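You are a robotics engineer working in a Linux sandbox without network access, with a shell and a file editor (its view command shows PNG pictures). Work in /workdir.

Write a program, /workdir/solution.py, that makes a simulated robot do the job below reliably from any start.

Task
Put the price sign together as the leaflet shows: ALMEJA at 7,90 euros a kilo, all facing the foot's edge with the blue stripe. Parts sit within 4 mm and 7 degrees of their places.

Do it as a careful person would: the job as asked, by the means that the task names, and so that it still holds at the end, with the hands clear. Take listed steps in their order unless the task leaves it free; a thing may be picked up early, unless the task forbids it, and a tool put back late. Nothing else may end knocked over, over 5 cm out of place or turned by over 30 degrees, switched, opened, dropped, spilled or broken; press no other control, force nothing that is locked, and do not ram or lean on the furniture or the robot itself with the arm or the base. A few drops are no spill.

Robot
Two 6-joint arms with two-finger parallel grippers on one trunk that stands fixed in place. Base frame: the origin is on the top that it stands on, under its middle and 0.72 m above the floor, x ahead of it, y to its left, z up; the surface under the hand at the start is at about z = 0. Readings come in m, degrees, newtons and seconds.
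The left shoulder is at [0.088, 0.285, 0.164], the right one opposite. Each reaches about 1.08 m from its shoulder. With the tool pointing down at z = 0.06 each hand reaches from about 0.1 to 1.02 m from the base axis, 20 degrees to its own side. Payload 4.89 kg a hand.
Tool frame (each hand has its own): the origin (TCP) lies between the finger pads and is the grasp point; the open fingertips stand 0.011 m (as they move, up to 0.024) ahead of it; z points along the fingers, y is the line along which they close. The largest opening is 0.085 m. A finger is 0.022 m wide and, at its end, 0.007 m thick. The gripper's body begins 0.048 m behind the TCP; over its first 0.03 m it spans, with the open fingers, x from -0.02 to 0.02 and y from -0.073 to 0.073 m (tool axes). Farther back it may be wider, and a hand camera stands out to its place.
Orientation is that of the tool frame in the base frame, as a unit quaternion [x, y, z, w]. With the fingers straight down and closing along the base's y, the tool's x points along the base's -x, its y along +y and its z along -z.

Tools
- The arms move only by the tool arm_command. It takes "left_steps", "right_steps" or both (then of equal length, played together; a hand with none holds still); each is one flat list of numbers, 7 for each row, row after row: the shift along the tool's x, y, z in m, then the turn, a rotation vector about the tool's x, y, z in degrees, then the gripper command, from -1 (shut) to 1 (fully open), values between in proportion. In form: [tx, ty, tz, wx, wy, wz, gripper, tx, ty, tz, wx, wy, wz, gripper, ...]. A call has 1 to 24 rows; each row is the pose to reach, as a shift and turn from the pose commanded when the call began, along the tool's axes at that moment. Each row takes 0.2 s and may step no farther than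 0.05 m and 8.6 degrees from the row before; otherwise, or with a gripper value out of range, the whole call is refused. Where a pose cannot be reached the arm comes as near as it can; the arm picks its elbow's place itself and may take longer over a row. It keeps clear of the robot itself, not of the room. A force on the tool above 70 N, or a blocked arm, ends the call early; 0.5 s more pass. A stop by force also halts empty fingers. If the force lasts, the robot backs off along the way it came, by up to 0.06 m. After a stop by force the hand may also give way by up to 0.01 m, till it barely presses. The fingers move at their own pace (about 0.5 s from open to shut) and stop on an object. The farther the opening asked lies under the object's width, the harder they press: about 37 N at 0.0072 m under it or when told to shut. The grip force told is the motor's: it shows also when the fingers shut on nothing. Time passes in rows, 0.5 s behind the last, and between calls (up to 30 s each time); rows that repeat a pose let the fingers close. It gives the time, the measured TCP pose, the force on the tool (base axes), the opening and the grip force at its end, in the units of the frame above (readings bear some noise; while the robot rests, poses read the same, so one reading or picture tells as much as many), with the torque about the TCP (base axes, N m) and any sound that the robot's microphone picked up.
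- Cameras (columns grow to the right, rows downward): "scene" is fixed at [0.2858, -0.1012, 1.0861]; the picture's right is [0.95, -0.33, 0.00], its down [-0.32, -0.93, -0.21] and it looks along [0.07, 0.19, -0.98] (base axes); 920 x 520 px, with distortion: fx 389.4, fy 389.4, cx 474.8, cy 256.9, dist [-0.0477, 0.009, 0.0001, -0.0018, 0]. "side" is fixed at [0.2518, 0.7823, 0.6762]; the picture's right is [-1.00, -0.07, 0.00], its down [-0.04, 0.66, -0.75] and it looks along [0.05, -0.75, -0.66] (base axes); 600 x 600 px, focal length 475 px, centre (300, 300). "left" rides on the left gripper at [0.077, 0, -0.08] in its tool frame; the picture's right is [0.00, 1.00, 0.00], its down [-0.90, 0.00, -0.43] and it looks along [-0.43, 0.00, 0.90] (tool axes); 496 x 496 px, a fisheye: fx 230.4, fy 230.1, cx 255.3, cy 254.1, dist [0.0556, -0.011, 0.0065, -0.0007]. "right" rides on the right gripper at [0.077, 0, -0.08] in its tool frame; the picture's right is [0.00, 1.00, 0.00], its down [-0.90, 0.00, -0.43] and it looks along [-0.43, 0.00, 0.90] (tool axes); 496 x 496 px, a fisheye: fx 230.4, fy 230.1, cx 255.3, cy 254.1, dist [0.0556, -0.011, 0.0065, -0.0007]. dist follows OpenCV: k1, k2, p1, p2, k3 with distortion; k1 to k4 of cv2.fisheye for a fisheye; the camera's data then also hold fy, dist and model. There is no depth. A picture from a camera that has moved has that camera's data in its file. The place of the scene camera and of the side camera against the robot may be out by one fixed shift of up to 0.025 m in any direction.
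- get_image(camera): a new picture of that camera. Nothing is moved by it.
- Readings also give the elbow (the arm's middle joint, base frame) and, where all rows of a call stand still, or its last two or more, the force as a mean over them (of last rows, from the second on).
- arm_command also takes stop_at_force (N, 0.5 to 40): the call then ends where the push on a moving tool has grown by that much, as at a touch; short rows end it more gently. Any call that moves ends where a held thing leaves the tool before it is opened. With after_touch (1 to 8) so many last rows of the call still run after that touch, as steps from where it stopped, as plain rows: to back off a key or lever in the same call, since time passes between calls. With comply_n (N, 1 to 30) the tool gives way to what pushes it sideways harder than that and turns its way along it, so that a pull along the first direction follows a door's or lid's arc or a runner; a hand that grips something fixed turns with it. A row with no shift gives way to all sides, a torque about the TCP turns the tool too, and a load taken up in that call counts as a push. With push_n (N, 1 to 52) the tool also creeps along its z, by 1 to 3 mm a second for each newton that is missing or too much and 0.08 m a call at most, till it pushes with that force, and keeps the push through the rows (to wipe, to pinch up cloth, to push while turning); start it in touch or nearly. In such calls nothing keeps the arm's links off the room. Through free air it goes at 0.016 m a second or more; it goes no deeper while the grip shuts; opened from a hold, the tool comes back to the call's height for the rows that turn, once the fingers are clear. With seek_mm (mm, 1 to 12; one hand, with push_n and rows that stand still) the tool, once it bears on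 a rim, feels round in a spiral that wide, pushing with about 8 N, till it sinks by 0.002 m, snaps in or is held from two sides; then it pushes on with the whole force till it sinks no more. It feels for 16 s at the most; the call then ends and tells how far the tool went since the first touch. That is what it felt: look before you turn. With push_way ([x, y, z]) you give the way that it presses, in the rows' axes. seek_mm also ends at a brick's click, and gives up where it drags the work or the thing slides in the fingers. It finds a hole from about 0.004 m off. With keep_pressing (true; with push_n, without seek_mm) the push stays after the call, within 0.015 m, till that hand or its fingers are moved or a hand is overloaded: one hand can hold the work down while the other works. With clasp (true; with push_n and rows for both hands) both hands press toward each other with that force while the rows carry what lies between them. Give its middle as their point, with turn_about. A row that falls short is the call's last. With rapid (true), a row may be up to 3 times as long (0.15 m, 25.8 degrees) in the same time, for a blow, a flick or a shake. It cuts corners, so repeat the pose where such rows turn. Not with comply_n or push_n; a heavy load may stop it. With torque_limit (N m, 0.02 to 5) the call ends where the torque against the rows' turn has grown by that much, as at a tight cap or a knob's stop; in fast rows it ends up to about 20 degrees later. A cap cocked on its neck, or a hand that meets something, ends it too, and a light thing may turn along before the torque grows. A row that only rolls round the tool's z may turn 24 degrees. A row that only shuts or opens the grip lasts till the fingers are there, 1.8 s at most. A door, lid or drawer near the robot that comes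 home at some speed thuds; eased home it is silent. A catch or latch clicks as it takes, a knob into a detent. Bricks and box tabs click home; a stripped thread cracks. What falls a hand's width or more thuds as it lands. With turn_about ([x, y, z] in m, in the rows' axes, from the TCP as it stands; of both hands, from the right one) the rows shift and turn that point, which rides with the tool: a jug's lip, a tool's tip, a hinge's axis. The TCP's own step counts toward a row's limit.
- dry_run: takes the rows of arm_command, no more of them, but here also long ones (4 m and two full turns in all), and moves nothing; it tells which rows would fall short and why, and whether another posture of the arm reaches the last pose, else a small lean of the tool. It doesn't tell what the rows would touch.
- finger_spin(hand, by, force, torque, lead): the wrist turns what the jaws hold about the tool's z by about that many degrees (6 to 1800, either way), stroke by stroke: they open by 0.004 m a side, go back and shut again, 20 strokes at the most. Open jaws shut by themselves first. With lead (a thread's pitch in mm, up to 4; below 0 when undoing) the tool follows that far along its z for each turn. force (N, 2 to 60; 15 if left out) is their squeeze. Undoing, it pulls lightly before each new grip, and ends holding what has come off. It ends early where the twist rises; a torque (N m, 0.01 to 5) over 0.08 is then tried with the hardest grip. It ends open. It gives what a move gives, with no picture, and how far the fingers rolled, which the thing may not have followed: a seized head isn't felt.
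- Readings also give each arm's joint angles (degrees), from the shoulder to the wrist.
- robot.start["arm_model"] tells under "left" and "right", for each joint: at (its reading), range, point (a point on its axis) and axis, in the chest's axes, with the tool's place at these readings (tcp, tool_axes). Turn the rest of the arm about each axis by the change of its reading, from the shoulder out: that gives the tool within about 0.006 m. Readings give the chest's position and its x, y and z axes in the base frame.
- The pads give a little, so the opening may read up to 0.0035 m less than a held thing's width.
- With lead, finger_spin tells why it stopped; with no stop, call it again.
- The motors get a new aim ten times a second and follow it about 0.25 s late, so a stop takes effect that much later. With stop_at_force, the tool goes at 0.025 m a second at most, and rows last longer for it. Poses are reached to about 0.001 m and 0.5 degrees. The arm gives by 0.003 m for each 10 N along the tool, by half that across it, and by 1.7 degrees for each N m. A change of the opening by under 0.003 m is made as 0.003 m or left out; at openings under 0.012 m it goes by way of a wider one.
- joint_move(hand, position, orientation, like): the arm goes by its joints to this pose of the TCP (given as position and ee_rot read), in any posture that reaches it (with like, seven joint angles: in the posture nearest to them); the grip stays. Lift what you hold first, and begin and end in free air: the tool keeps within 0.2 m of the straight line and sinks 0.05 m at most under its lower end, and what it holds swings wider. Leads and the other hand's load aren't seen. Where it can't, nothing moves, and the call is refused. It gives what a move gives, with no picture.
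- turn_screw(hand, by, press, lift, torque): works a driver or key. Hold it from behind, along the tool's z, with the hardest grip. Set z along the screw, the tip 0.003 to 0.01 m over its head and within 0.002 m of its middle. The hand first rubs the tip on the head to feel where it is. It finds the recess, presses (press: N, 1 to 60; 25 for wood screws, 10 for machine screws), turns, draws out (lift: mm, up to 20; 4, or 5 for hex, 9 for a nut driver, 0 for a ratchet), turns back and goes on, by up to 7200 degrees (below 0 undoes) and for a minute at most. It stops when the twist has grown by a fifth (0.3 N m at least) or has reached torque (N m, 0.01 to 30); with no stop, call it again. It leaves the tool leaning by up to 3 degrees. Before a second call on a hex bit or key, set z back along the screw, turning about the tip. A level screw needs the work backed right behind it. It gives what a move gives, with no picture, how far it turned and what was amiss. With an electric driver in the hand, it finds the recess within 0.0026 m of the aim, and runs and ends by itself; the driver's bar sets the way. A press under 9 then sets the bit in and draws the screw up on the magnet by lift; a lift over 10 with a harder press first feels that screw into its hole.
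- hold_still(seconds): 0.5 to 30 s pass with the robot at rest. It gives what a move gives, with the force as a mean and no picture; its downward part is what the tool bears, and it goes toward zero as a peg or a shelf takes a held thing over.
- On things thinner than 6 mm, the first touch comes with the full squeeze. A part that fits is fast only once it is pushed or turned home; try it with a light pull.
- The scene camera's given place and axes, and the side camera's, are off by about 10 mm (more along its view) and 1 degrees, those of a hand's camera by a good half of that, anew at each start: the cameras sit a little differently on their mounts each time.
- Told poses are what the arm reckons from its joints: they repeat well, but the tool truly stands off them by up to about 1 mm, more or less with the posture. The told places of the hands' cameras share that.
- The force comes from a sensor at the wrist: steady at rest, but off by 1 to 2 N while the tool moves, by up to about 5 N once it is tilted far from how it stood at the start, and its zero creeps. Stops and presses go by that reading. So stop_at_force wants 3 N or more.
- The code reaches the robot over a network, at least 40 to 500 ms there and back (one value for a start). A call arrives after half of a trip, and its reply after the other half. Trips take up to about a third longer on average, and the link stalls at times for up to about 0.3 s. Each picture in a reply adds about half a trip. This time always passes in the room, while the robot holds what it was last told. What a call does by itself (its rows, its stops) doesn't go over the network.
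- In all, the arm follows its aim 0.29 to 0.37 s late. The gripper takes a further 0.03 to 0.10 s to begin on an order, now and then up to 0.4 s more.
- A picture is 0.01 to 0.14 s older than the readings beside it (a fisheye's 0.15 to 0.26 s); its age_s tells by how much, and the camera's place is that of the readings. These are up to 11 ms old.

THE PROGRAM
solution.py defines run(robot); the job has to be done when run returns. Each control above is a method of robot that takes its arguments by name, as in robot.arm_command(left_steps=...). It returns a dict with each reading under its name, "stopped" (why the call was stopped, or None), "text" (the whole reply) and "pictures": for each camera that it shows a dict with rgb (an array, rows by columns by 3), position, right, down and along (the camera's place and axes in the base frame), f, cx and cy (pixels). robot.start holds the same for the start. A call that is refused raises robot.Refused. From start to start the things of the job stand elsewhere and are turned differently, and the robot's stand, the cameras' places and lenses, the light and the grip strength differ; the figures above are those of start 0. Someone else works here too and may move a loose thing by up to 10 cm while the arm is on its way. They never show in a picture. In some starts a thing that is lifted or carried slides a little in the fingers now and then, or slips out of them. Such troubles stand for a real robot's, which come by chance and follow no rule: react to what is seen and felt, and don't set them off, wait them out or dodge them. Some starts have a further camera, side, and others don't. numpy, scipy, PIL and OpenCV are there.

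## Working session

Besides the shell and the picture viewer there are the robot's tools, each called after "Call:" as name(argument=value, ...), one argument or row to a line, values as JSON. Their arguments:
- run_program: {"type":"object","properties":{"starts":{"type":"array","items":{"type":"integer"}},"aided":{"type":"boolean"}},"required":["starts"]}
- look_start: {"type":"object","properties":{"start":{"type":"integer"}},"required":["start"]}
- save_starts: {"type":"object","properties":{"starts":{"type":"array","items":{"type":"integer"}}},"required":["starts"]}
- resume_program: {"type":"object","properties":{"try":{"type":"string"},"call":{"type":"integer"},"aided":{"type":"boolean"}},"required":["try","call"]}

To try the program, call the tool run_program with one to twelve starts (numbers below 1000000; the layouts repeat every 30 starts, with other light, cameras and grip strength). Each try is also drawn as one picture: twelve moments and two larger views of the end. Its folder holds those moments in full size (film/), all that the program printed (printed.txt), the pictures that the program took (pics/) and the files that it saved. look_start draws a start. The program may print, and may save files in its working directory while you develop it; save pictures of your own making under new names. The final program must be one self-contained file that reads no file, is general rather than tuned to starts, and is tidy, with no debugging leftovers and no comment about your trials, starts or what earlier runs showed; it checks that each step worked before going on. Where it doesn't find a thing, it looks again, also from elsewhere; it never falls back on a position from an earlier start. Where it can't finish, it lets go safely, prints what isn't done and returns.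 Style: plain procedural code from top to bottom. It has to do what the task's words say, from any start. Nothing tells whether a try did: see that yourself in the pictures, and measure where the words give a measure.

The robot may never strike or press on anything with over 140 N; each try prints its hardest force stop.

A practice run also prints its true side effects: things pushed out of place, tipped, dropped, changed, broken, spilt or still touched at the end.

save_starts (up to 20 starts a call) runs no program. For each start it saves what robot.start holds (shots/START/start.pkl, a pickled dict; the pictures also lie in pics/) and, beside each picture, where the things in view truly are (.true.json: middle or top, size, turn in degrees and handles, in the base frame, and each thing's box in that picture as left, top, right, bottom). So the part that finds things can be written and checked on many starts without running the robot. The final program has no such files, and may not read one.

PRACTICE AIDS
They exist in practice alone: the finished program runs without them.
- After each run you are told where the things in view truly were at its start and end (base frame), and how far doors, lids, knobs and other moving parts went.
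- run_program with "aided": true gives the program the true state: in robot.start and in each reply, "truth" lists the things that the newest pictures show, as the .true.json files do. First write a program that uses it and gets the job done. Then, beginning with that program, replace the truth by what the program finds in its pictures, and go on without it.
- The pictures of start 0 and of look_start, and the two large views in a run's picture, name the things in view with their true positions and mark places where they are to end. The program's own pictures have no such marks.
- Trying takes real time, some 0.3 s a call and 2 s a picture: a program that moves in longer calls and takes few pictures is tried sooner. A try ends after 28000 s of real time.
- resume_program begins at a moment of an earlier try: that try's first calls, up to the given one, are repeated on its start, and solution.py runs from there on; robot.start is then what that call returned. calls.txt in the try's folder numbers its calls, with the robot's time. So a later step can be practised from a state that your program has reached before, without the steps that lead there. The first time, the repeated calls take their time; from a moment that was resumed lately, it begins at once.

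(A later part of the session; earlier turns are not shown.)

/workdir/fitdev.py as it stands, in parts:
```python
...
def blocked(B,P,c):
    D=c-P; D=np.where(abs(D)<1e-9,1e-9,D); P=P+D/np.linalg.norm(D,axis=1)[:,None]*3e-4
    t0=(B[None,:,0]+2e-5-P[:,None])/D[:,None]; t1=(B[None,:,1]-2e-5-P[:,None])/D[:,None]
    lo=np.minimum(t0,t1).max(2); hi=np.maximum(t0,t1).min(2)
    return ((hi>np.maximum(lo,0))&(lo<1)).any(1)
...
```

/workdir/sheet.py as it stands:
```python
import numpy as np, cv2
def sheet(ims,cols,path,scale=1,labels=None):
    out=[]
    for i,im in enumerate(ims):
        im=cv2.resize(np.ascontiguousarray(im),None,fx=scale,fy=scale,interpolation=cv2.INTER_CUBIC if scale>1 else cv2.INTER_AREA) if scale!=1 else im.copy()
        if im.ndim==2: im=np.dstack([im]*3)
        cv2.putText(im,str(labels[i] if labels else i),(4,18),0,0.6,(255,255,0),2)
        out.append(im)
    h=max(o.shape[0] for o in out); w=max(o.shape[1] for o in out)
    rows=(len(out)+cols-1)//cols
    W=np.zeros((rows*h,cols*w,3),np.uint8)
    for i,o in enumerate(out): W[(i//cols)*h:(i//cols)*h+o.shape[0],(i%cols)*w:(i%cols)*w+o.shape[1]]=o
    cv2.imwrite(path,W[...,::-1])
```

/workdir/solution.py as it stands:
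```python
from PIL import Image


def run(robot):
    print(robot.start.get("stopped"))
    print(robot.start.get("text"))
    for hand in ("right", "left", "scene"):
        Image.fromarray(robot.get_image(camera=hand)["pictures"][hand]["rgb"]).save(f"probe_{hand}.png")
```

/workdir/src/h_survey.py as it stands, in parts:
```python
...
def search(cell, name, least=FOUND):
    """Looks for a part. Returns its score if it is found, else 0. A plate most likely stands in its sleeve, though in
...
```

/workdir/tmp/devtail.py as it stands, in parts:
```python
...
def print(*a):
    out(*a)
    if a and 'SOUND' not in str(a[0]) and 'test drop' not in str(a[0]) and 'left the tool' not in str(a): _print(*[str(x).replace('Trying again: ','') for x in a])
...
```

```bash
cd /workdir && cp bak/solution_033.py solution.py && md5sum solution.py && ls runs/034_start137 runs/034_start137/pics runs/034_start137/film; ls runs/033_start137/pics | sed -n 1,200p | tr '\n' ' '; cat src/g_plan.py; sed -n 1,135p src/b_arm.py | grep -n -A22 "def fingertip"
```

```text
9a3c058004f32ba589c97d61c7ee465f  solution.py
runs/034_start137:
calls.txt
film
film.png
pics
printed.txt
probe_left.png
probe_right.png
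probe_scene.png
solution.py

runs/034_start137/film:
00_0s.png
01_30s.png
02_72s.png
03_102s.png
04_134s.png
05_171s.png
06_209s.png
07_269s.png
08_332s.png
09_417s.png
10_491s.png
11_550s.png

runs/034_start137/pics:
228_right.json
228_right.png
229_left.json
229_left.png
230_scene.json
230_scene.png
000_left.json 000_left.png 000_right.json 000_right.png 000_scene.json 000_scene.png 000_side.json 000_side.png 006_left.json 006_left.png 009_left.json 009_left.png 012_left.json 012_left.png 014_left.json 014_left.png 018_right.json 018_right.png 021_right.json 021_right.png 024_right.json 024_right.png 026_right.json 026_right.png 032_left.json 032_left.png 036_left.json 036_left.png 043_right.json 043_right.png 047_right.json 047_right.png 051_right.json 051_right.png 064_left.json 064_left.png 065_right.json 065_right.png 079_right.json 079_right.png 080_left.json 080_left.png 084_right.json 084_right.png 088_right.json 088_right.png 089_left.json 089_left.png 095_right.json 095_right.png 096_left.json 096_left.png 100_right.json 100_right.png 106_left.json 106_left.png 109_left.json 109_left.png 111_left.json 111_left.png 113_left.json 113_left.png 117_right.json 117_right.png 119_right.json 119_right.png 121_right.json 121_right.png 123_right.json 123_right.png 128_right.json 128_right.png 141_left.json 141_left.png 142_right.json 142_right.png 155_right.json 155_right.png 156_left.json 156_left.png 159_right.json 159_right.png 162_right.json 162_right.png 163_left.json 163_left.png 169_right.json 169_right.png 170_left.json 170_left.png 176_right.json 176_right.png 180_right.json 180_right.png 191_left.json 191_left.png 193_left.json 193_left.png 196_left.json 196_left.png 198_left.json 198_left.png 201_right.json 201_right.png 203_right.json 203_right.png 205_right.json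 205_right.png 208_right.json 208_right.png 213_left.json 213_left.png 217_right.json 217_right.png 220_right.json 220_right.png 232_left.json 232_left.png 234_left.json 234_left.png 236_left.json 236_left.png 239_left.json 239_left.png 242_right.json 242_right.png 244_right.json 244_right.png 247_right.json 247_right.png 249_right.json 249_right.png 254_left.json 254_left.png 261_right.json 261_right.png 273_left.json 273_left.png 274_right.json 274_right.png 286_right.json 286_right.png 287_left.json 287_left.png 290_right.json 290_right.png 294_right.json 294_right.png 295_left.json 295_left.png 300_right.json 300_right.png 301_left.json 301_left.png 304_left.json 304_left.png 306_left.json 306_left.png 310_left.json 310_left.png 319_right.json 319_right.png 320_left.json 320_left.png 323_right.json 323_right.png 326_right.json 326_right.png 327_left.json 327_left.png 333_right.json 333_right.png 334_left.json 334_left.png 341_left.json 341_left.png 346_left.json 346_left.png 355_right.json 355_right.png 356_left.json 356_left.png 359_right.json 359_right.png 362_right.json 362_right.png 363_left.json 363_left.png 369_right.json 369_right.png 370_left.json 370_left.png 376_left.json 376_left.png 386_right.json 386_right.png 387_left.json 387_left.png 390_right.json 390_right.png 

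# ---------------------------------------------------------------- planning grips

# Where a part may be pinched (mm): the axis along which the fingers close, its width there, and places for the fingertips.
PINCHES = {
    "stem": [(0, 24, grid([0], (-4, -1.5, 1.5, 4), (52.5,))), (0, 24, grid([0], (-3, 3), (18, 32, 73, 87))),
             (1, 12, grid([0], [0], (20, 42, 63, 85)))],
    "holder": [(1, 13, grid((-68, -22, 0, 22, 68), [16.7], (60, 70))), (2, 17.6, grid((-60, -30, 0, 30, 60), (-13, -7), [32.8])),
               (2, 62, grid((-68, -32, 32, 68), [13], [55])), (0, 32.4, grid([0], (2, 8), [12]))],
    "plate": [(1, 6, grid((-65, -35, 0, 35, 65), [0], (25, 33))), (2, 46, grid((-68, -40, 0, 40, 68), (-1.2, 1.2), [23]))],
    "tile": [(1, 6, grid([0], [0], (18, 44, 52))), (0, 41, grid([0], (-1.2, 1.2), (22, 38, 54))),
             (2, 65, grid((-9, 0, 9), (-1.2, 1.2), [32.5]))],
}
# How much wider than the part the fingers open, and by how many degrees they stand askew to it.
# The others are for a thin part that has fallen aslant, or close to something.
EASY_STYLE = 0.012, 0
TIGHT_STYLES = [(0.007, skew) for skew in (0, -7, 7, -15, 15, -25, 25)]
STAND_OFF = 0.045       # how far from its grip the hand starts the approach
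HANDOVER_COST = 2.0
RISE = 0.07             # how far a part is lifted straight up, and lowered straight down


def grips_by(kind, axis, span, places, play, skew):
    """The sound grips of one pinch: the tool's pose in the part's frame, the widths, and a cost for a weak hold."""
    sine, cosine = np.sin(np.radians(abs(skew))), np.cos(np.radians(skew))
    width = span * cosine + extent_of(kind).min() * sine
    pads = grid(np.arange(-0.01, 0.011, 0.002), (0.0015 - width / 2, width / 2 - 0.0015),
                fingertip(width) - np.arange(0.003, 0.036, 0.002))
    approach = np.array([moved(shift(z=-back), gripper_balls(width + play)) for back in (0, 0.015, 0.03)])
    across = pose(axes=np.roll(np.eye(3), axis - 1, axis=0))
    askew = turn("x", skew) @ shift(z=span / 2 * sine - fingertip(width))
    for place, angle, flip in itertools.product(places, range(0, 360, 15), (0, 180)):
        G = pose(place) @ across @ turn("y", angle) @ turn("z", flip) @ askew
        if (play, skew) == EASY_STYLE or G[1, 2] * np.sign(place[1]) > 0.6:
            touching = box_distance(BULKS[kind], apply(G, pads)) < 0.0001
            area = 4 * min(touching[pads[:, 1] < 0].sum(), touching[pads[:, 1] > 0].sum())
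            if area >= 36 and (box_distance(BULKS[kind], apply(G, approach[..., :3])) - approach[..., 3]).min() > 0.001:
                lever = norm(apply(G, pads[touching]).mean(0) - middle_of(kind))
                cost = (50 + 2500 * lever) / area + 0.3 * (play < 0.01) + 4 * sine
                yield SimpleNamespace(pose=G, width=width, opening=width + play, cost=cost)


def grips_on(kind, styles):
    return [grip for (axis, span, places), style in itertools.product(PINCHES[kind], styles)
            for grip in grips_by(kind, axis, span / 1000, places / 1000, *style)]


GRIPS = {kind: grips_on(kind, [EASY_STYLE]) for kind in PINCHES}
TIGHT_GRIPS = {kind: grips_on(kind, TIGHT_STYLES) for kind in ("stem", "plate", "tile")}


def presses_on(kind):
    """Ways to set the shut fingertips on a face of a flat part, given like grips."""
    extent, pads = extent_of(kind), gripper_balls(0)[:PAD_BALLS]
    for along, face, azimuth, lean, roll in grid((0, -0.3, 0.3), (-90, 90), range(0, 360, 45), (0, 25, 45), range(0, 360, 90)):
        leaning = turn("z", azimuth) @ turn("x", lean) @ turn("z", roll)
        tips = moved(leaning, pads)
        touch = tips[tips[:, 2] > tips[:, 2].max() - 0.001].mean(0)
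        spot = pose(middle_of(kind) + along * extent * (extent == extent.max())) @ turn("x", face) @ shift(z=-extent[1] / 2)
        if lean > 0 or azimuth < 90:
            yield SimpleNamespace(pose=spot @ pose(-touch[:3] - touch[3] * UP) @ leaning, width=0, opening=0, cost=2 * abs(along))


def lean_cost(tool):
    return 0.4 * np.arccos(np.clip(-tool[2, 2], -1, 1)) ** 2


def usable_grips(grips, T, things, wanted=None):
    """Those pairs of a hand and an index into grips that are free for a part at this pose: to come, to shut,
    to go and to lift it. Maps each such pair to a cost. Only the wanted pairs are tried, if any are named."""
    usable, trunk = {}, np.vstack([MAST_BALLS, *BASE_BALLS.values()])
    parked = {hand: arm_balls(OTHER[hand], PARKS[-1])[:UPPER_ARM_END] for hand in HANDS}
    for index, grip in enumerate(grips):
        tool = T @ grip.pose
        way = [tool @ shift(z=-back) for back in (0, 0.012, 0.026, STAND_OFF)] + [shift(z=up) @ tool for up in (0.025, RISE)]
        reach = {hand: [joints_for(hand, way[k]) for k in (0, 3, 5)]
                 for hand in HANDS if (wanted is None or (hand, index) in wanted) and tool[2, 2] < 0.1}
        reach = {hand: joints for hand, joints in reach.items() if all(q is not None for q in joints)}
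        if reach:
            wide = gripper_balls(grip.opening)
            balls = np.array([moved(step, wide) for step in way] + [moved(tool, gripper_balls(grip.width))])
            gaps = np.minimum(thing_gaps(things, balls), ball_gaps(balls, trunk) - 0.015)
            room = min(gaps[:-1, :PAD_BALLS].min(), gaps[:, PAD_BALLS:].min() - 0.0005,
                       gaps[-1].min() + 0.002 * (grip.width > 0.02))
            for hand, joints in reach.items() if room > 0.0012 else ():
                arm_room = min(arm_gaps(hand, joints, wide[-BODY_BALLS:], things, parked[hand]).min(),
                               ball_gaps(balls, parked[hand]).min())
                if arm_room > 0.008:
                    usable[hand, index] = grip.cost + lean_cost(tool) + strain(joints[0]) + 0.0015 / room + 0.008 / arm_room
    return usable


def hands_clear(first, second, margin=0.009):
    """Whether two hands with these grips on one part can each come and go."""
    for still, moving in ((first, second), (second, first)):
        way = np.array([moved(moving.pose @ shift(z=-back), gripper_balls(moving.opening)) for back in (0, 0.02, STAND_OFF)])
        if ball_gaps(way, moved(still.pose, gripper_balls(still.width))).min() < margin:
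            return False
    return True


def meeting_pose(grips, things):
    """A pose in the air at which both hands can hold a part with these grips, or None."""
    left, right = (grips[hand].pose for hand in HANDS)
    across = unit(apply(left, np.array([0, 0, -0.2])) - apply(right, np.array([0, 0, -0.2])))
    level = pose(axes=Rotation.align_vectors([[0, 1, 0]], [across])[0].as_matrix()) @ pose(-(left + right)[:3, 3] / 2)
    poses = [shift(x, 0, z) @ turn("z", yaw) @ turn("x", bank) @ turn("y", roll) @ level
             for x, z, yaw, bank, roll in grid((0.3, 0.38), (0.3, 0.36), (0, -30, 30), (0, -25, 25), range(0, 360, 30))]
    for T in sorted(poses, key=lambda T: lean_cost(T @ left) + lean_cost(T @ right))[:200]:
        joints = {hand: [joints_for(hand, T @ grips[hand].pose @ shift(z=-back)) for back in (0, STAND_OFF)] for hand in HANDS}
        if all(q is not None for hand in HANDS for q in joints[hand]):
            bodies = {hand: gripper_balls(grips[hand].width)[-BODY_BALLS:] for hand in HANDS}
            arms = {hand: body_balls(hand, joints[hand][0], bodies[hand]) for hand in HANDS}
            if all(arm_gaps(hand, joints[hand], bodies[hand], things, arms[OTHER[hand]]).min() > 0.025 for hand in HANDS):
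                return T
    return None


def present_grip(cell, hand):
    width = cell.held_width[hand]
    return SimpleNamespace(pose=inv(cell.held[hand][1]), width=width, opening=width + EASY_STYLE[0], cost=0)


def plan_carry(cell, name, goals, handover=True):
    """How to get a part to one of these poses: the hand and the grip to take it with, which goal, and
    if that grip does not suit the goal, the other hand's grip and where the hands meet."""
    things, grips = without(resting(cell), name), list(GRIPS[kind_of(name)])
    holders = [hand for hand, (held, _) in cell.held.items() if held == name]
    if holders:
        grips.append(present_grip(cell, holders[0]))
        starts = {(holders[0], len(grips) - 1): 0}
    else:
        grips += TIGHT_GRIPS.get(kind_of(name), [])
        starts = usable_grips(grips, cell.things[name], things)
    starts = {key: cost + 0.3 * cell.failures * cell.random.random() for key, cost in starts.items()}

    direct = [(starts[key] + cost, key, goal) for goal, T in enumerate(goals)
              for key, cost in usable_grips(grips, T, things, starts).items()]
    best, plan = np.inf, None
    if direct:
        best, (hand, index), goal = min(direct)
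        plan = SimpleNamespace(hand=hand, grip=grips[index], goal=goal, second_grip=None)
    if starts and handover and best > min(starts.values()) + HANDOVER_COST:
        ends = [(key, cost, goal) for goal, T in enumerate(goals)
                for key, cost in usable_grips(GRIPS[kind_of(name)], T, things).items()]
        pairs = sorted((cost + end_cost + HANDOVER_COST, key, end_key, goal) for key, cost in starts.items()
                       for end_key, end_cost, goal in ends if key[0] != end_key[0])
        clear = (pair for pair in pairs if pair[0] < best and hands_clear(grips[pair[1][1]], grips[pair[2][1]]))
        for _, (hand, index), (taker, second), goal in itertools.islice(clear, 40):
            meeting = meeting_pose({hand: grips[index], taker: grips[second]}, things)
            if meeting is not None:
                return SimpleNamespace(hand=hand, grip=grips[index], goal=goal, second_grip=grips[second], meeting=meeting)
    return plan


def plan_drag(cell, name):
    """A hand, a press and a level shift that take a flat part to where there is more room round it, or None."""
    T, things, kind = cell.things[name], without(cell.things, name), kind_of(name)
    presses = list(presses_on(kind))
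    starts = usable_grips(presses, T, things)
    balls = moved(T, part_balls(name))
    sunk = min(thing_gaps(things, balls).min(), 0)
    heading = np.degrees(np.arctan2(T[1, 0], T[0, 0]))
    shifts = [length * turn("z", heading + angle)[:3, 0]
              for length, angle in grid((0.02, 0.04, 0.06, 0.09, 0.12), range(0, 360, 15))]
    shifts = [way for way in shifts if over_table(balls[:, :3] + way)
              and thing_gaps(things, balls + np.linspace(0, [*way, 0], 13)[:, None]).min() > sunk - 0.0015]
    over_ends = np.c_[apply(T, middle_of(name) + np.outer((-1, 1), extent_of(name) * [0.35, 0, 0])) + 0.09 * UP, [0.085] * 2]
    trunk = np.vstack([MAST_BALLS, *BASE_BALLS.values()])

    def room(way):
        """For a hand above either end of the part, and for the fingers round it."""
        hands, fingers = over_ends + [*way, 0], balls + [*way[:2], 0.008, 0.008]
        return (np.minimum(thing_gaps(things, hands), ball_gaps(hands, trunk) - 0.08).max()
                + 2 * thing_gaps(things, fingers).mean() - 0.3 * norm(way) + 0.003 * cell.failures * cell.random.random())

    plans = []
    for way in sorted(shifts, key=room, reverse=True):
        free = dict(starts)
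        for fraction in (1, 0.5, 0.25, 0.75):
            free = {key: free[key] + cost for key, cost in usable_grips(presses, pose(fraction * way) @ T, things, free).items()}
        if free:
            hand, index = min(free, key=free.get)
            grips_there = len(usable_grips(GRIPS[kind], pose(way) @ T, things))
            plans.append((grips_there, hand, presses[index], way))
            if grips_there > 11 or len(plans) > 30:
                break
    return max(plans, key=lambda plan: plan[0])[1:] if plans else None
95:def fingertip(opening):
96-    """How far the fingertips stand ahead of the TCP at this opening."""
97-    return np.sqrt(0.057 ** 2 - (opening / 2 - 0.0052) ** 2) - 0.0323
98-
99-
100-def gripper_balls(opening):
101-    """The gripper with its camera, in the tool's frame. The pads come first and the body last."""
102-    y, tip = opening / 2, fingertip(opening)
103-    spread = opening / FULL_OPENING
104-    knuckle = (0.055 + 0.010 * spread ** 0.7, -0.060 - 0.025 * spread)
105-    pad = np.c_[grid(np.linspace(-0.008, 0.008, 4), [y + 0.0035], tip - np.linspace(0.003, 0.034, 6)), np.full(24, 0.0035)]
106-    finger = np.vstack([rod((x, y + 0.007, tip - 0.012), (x, y + 0.007, tip - 0.036), 0.0065, 4) for x in (-0.003, 0.003)]
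107-                       + [rod((x, y + 0.010, tip - 0.046), (x, 0.014, -0.075), 0.009, 5) for x in (-0.0105, 0.0105)]
108-                       + [rod((x, y + 0.023, tip - 0.049), (x, *knuckle), 0.010, 5) for x in (-0.006, 0.006)])
109-    body = np.vstack([rod((0, -0.008, -0.068), (0, 0.008, -0.068), 0.021, 2),
110-                      rod((0, -0.028, -0.085), (0, 0.028, -0.085), 0.022, 3),
111-                      rod((0, 0, -0.118), (0, 0, -0.16), 0.041, 3),
112-                      rod((-0.042, 0, -0.096), (-0.042, 0, -0.108), 0.023, 2),
113-                      rod((0.045, 0, -0.115), (0.065, 0, -0.104), 0.012, 2),
114-                      [[0.083, 0, -0.094, 0.024]]])
115-    return np.vstack([pad, pad * [1, -1, 1, 1], finger, finger * [1, -1, 1, 1], body])
116-
117-
```

```bash
cd /workdir && python3 - <<'EOF'
from PIL import Image
fs=['runs/033_start137/pics/217_right.png','runs/033_start137/pics/220_right.png','runs/034_start137/probe_right.png']
ims=[Image.open(f).convert('RGB') for f in fs]
W=Image.new('RGB',(496*3,496))
for i,im in enumerate(ims): W.paste(im,(496*i,0))
W.save('tmp/p137.png')
EOF
```

```text
(no output)
```

View /workdir/tmp/p137.png

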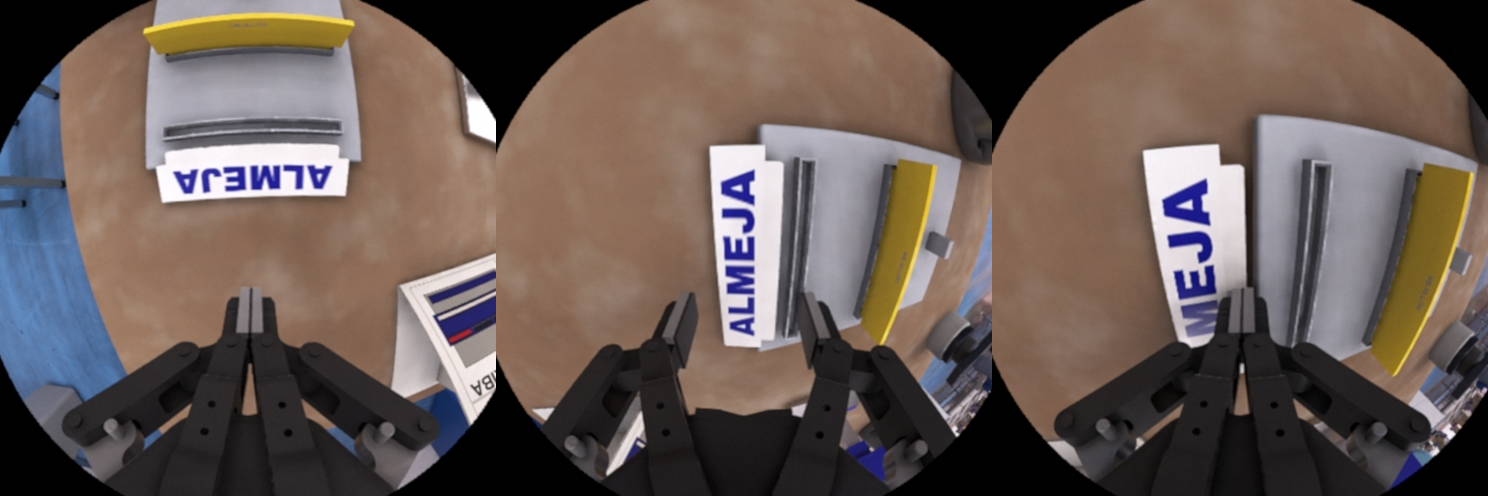

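```bash
cd /workdir; cat tmp/devtail.py; ls runs | wc -l; ls runs/*/log.pkl | wc -l; grep -n -A12 "def load_log" dev.py
```

```text
# ======== dev only
import pickle, time, traceback
PEND=[]; LOG=[]; CELL=[]; NP=[0]; NCALL=[0]
OUT=[]; _print=print
def out(*a): OUT.append(' '.join(map(str,a)))
def print(*a):
    out(*a)
    if a and 'SOUND' not in str(a[0]) and 'test drop' not in str(a[0]) and 'left the tool' not in str(a): _print(*[str(x).replace('Trying again: ','') for x in a])
def _fmt(a):
    if isinstance(a,float): return f"{a:.4g}"
    if isinstance(a,np.ndarray) and a.shape==(6,): return str(np.round(np.r_[a[:3]*1000,np.degrees(a[3:])],1).tolist())
    return str(a)
def _grip(g,T):
    t=T@g.pose; return f"w{g.width*1000:.0f} at{np.round(apply(g.pose,np.array([0,0,fingertip(g.width)]))*1000).astype(int)} lean{np.degrees(np.arccos(-t[2,2])):.0f}"
def note(tag,*a):
    if tag=='around' and a[3]<=80: return
    if tag=='locate' and len(a[0].split())>1 and 'ALM' not in a[0]: return
    if tag=='faces': LOG.append((tag,a)); return
    if tag=='plan':
        n,p,T,G=a; out(f'#{NCALL[0]} plan',n,p.hand,_grip(p.grip,T),'=>' if p.second_grip else '->',_grip(p.second_grip or p.grip,place_of(CELL[0],n) if STEPS[n][0] in CELL[0].seated else G)); return
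    LOG.append(('note',(NCALL[0],tag,a)))
    if tag=='locate':
        if a[2]: PEND.append(f'{a[0]}:{a[1]:.2f}')
        return
    if tag in('settle','wayup'): PEND.append(f'{tag}:{a[1]:.2f}/{a[2]:.2f}'+(f'/{a[3]:.0f}' if tag=='settle' else '')); return
    if tag=='locate' and 0: pass
    if tag in('confirm','around'): PEND.append(f'{"~"*(tag=="around")}{a[0]}:{a[1]:.2f}/{a[2]:.2f}'); return
    out(f'#{NCALL[0]}',tag,*map(_fmt,a),*PEND); PEND.clear()
_look=look
def look(cell,hand,**k):
    CELL[:]=[cell]
    v=_look(cell,hand,**k); v.n=NP[0]; NP[0]+=1
    ok,buf=cv2.imencode('.png',v.lens['rgb']); 
    LOG.append(('view',dict(n=v.n,hand=hand,png=buf,cam={k:x for k,x in v.lens.items() if k!='rgb'},tool=dict(cell.tool),joints=dict(cell.joints),width=dict(cell.width),robot=v.robot)))
    return v
_fit=fit
def fit(cell,views,things,leeways,blurs,slack=None,mounts=None):
    before=dict(things); m=dict(cell.mount); s=[v.slack for v in views]
    _fit(cell,views,things,leeways,blurs,slack,mounts)
    if things is cell.things or mounts is not None:
        LOG.append(('fit',dict(call=NCALL[0],views=[v.n for v in views],before=before,after=dict(things),leeways=leeways,blurs=blurs,mount0=m,mount=dict(cell.mount),slack0=s,slack=[v.slack for v in views],held=dict(cell.held))))
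class Proxy:
    def __init__(s,r): s.r=r; s.start=r.start; s.Refused=r.Refused
    def __getattr__(s,k):
        def f(**kw):
            r=getattr(s.r,k)(**kw); NCALL[0]+=1
            if r.get('stopped') and 'as was asked' not in r['stopped']: print(f'#{NCALL[0]} STOP',r.get('stopped')[:70])
            LOG.append(('call',dict(n=NCALL[0],k=k,kw={a:b for a,b in kw.items() if 'steps' not in a},text=r.get('text'),truth=r.get('truth') if k=='get_image' else None)))
            for l in (r.get('text') or '').split('\n'):
                if any(w in l for w in('ound','lick','hud','heard')): print(f'#{NCALL[0]} SOUND',l[:100])
            return r
        return f
_run=run
def run(robot):
    t=time.process_time()
    try: _run(Proxy(robot))
    except Exception: print(*PEND); print(traceback.format_exc()[-500:])
    print('cpu',round(time.process_time()-t),'pics',NP[0],'calls',NCALL[0])
    pickle.dump(LOG,open('log.pkl','wb')); open('notes.txt','w').write('\n'.join(OUT)+'\n')
140
104
34:def load_log(run):
35-    d=glob.glob(f'/workdir/runs/{run}*')[0] if not os.path.isdir(f'/workdir/runs/{run}') else f'/workdir/runs/{run}'
36-    L=pickle.load(open(d+'/log.pkl','rb')); return SimpleNamespace(all=L,views=[x for t,x in L if t=='view'],fits=[x for t,x in L if t=='fit'],calls=[x for t,x in L if t=='call'],faces=[x[0] for t,x in L if t=='faces'],dir=d)
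37-def gained(im,h):
38-    g=float(os.environ.get('GAIN_'+h,1))
39-    return im if g==1 else np.clip(im*g+np.random.default_rng(0).normal(0,2*(g<1),im.shape),0,255).astype(np.uint8)
40-def log_views(L,ns):
41-    V=[]
42-    for n in ns:
43-        v=dict(L.views[n]); v['cam']=dict(v['cam'],rgb=gained(cv2.imdecode(v['png'],1),v['hand'])); V.append(v)
44-    return load_views(V)
45-def log_fit(L,k,after=True):
46-    f=L.fits[k]; cell,views=log_views(L,f['views']); cell.mount=dict(f['mount' if after else 'mount0']); cell.things=dict(f['after' if after else 'before']); cell.held=dict(f['held'])
```

```bash
cd /workdir && cat > s79.py <<'EOF'
import glob,pickle,re,sys
from types import SimpleNamespace
for f in sorted(glob.glob('runs/*/log.pkl')):
    try: L=pickle.load(open(f,'rb'))
    except Exception as e: print(f,'ERR',e); continue
    calls=[x for t,x in L if t=='call']
    prev=None
    for c in calls:
        t=c.get('text') or ''
        m=re.search(r'stopped in row (\d+) \((\w+) hand\): (.*?limit at \d+ N|.*blocked.*?)[ ;(]',t)
        if m:
            h=m.group(2)
            w=lambda t:(re.search(h+r'_gripper_width: ([\d.-]+)',t or '') or [0,'?'])[1]
            p=lambda t:(re.search(h+r'_position: (\[.*?\])',t or '') or [0,'?'])[1]
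            print(f.split('/')[1],c['n'],'row',m.group(1),h,m.group(3)[-22:],c['kw'],w(prev),'->',w(t),p(prev),p(t))
        if '_position' in t: prev=t
EOF
python3 s79.py
```

```text
012_start0 119 row 24 left ssed its limit at 93 N {} 0.0448 -> 0.0437 [0.4996, 0.4363, 0.3414] [0.3184, 0.0143, 0.1948]
012_start0 122 row 4 left ssed its limit at 88 N {} 0.029 -> 0.029 [0.2962, 0.0958, 0.2016] [0.2985, 0.0947, 0.1951]
012_start0 124 row 10 left ssed its limit at 96 N {} 0.029 -> 0.029 [0.2984, 0.0947, 0.1953] [0.3211, 0.0893, 0.2024]
012_start3 387 row 5 right ssed its limit at 89 N {} 0.0231 -> 0.0229 [0.1941, -0.0295, 0.2041] [0.1904, -0.0307, 0.1678]
021_start0 458 row 15 left ssed its limit at 70 N {'push_n': 4, 'push_way': [-0.7051556170101645, -0.0047505035153525554, 0.7090366623210431]} 0.0 -> 0.0 [0.1566, 0.3301, 0.0307] [0.2061, 0.3475, 0.0307]
```

```bash
cd /workdir && cmp solution.py runs/033_start137/solution.py && echo "same as the tested file" && python3 -m py_compile solution.py && echo compiles; grep -nE "open\(|truth|pickle|note\(|imwrite|\.save\(" solution.py; echo "grep done"; for d in runs/033_start*; do echo "$d: $(tail -1 $d/printed.txt) slips=$(grep -c 'slipped out' $d/printed.txt)"; done
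```

```text
same as the tested file
compiles
grep done
runs/033_start132: The sign is put together. slips=0
runs/033_start133: The sign is put together. slips=1
runs/033_start134: The sign is put together. slips=0
runs/033_start135: The sign is put together. slips=2
runs/033_start136: The sign is put together. slips=0
runs/033_start137: The sign is put together. slips=2
runs/033_start138: The sign is put together. slips=0
runs/033_start139: The sign is put together. slips=1
runs/033_start140: The sign is put together. slips=0
runs/033_start141: The sign is put together. slips=0
runs/033_start142: The sign is put together. slips=0
runs/033_start143: The sign is put together. slips=1
```

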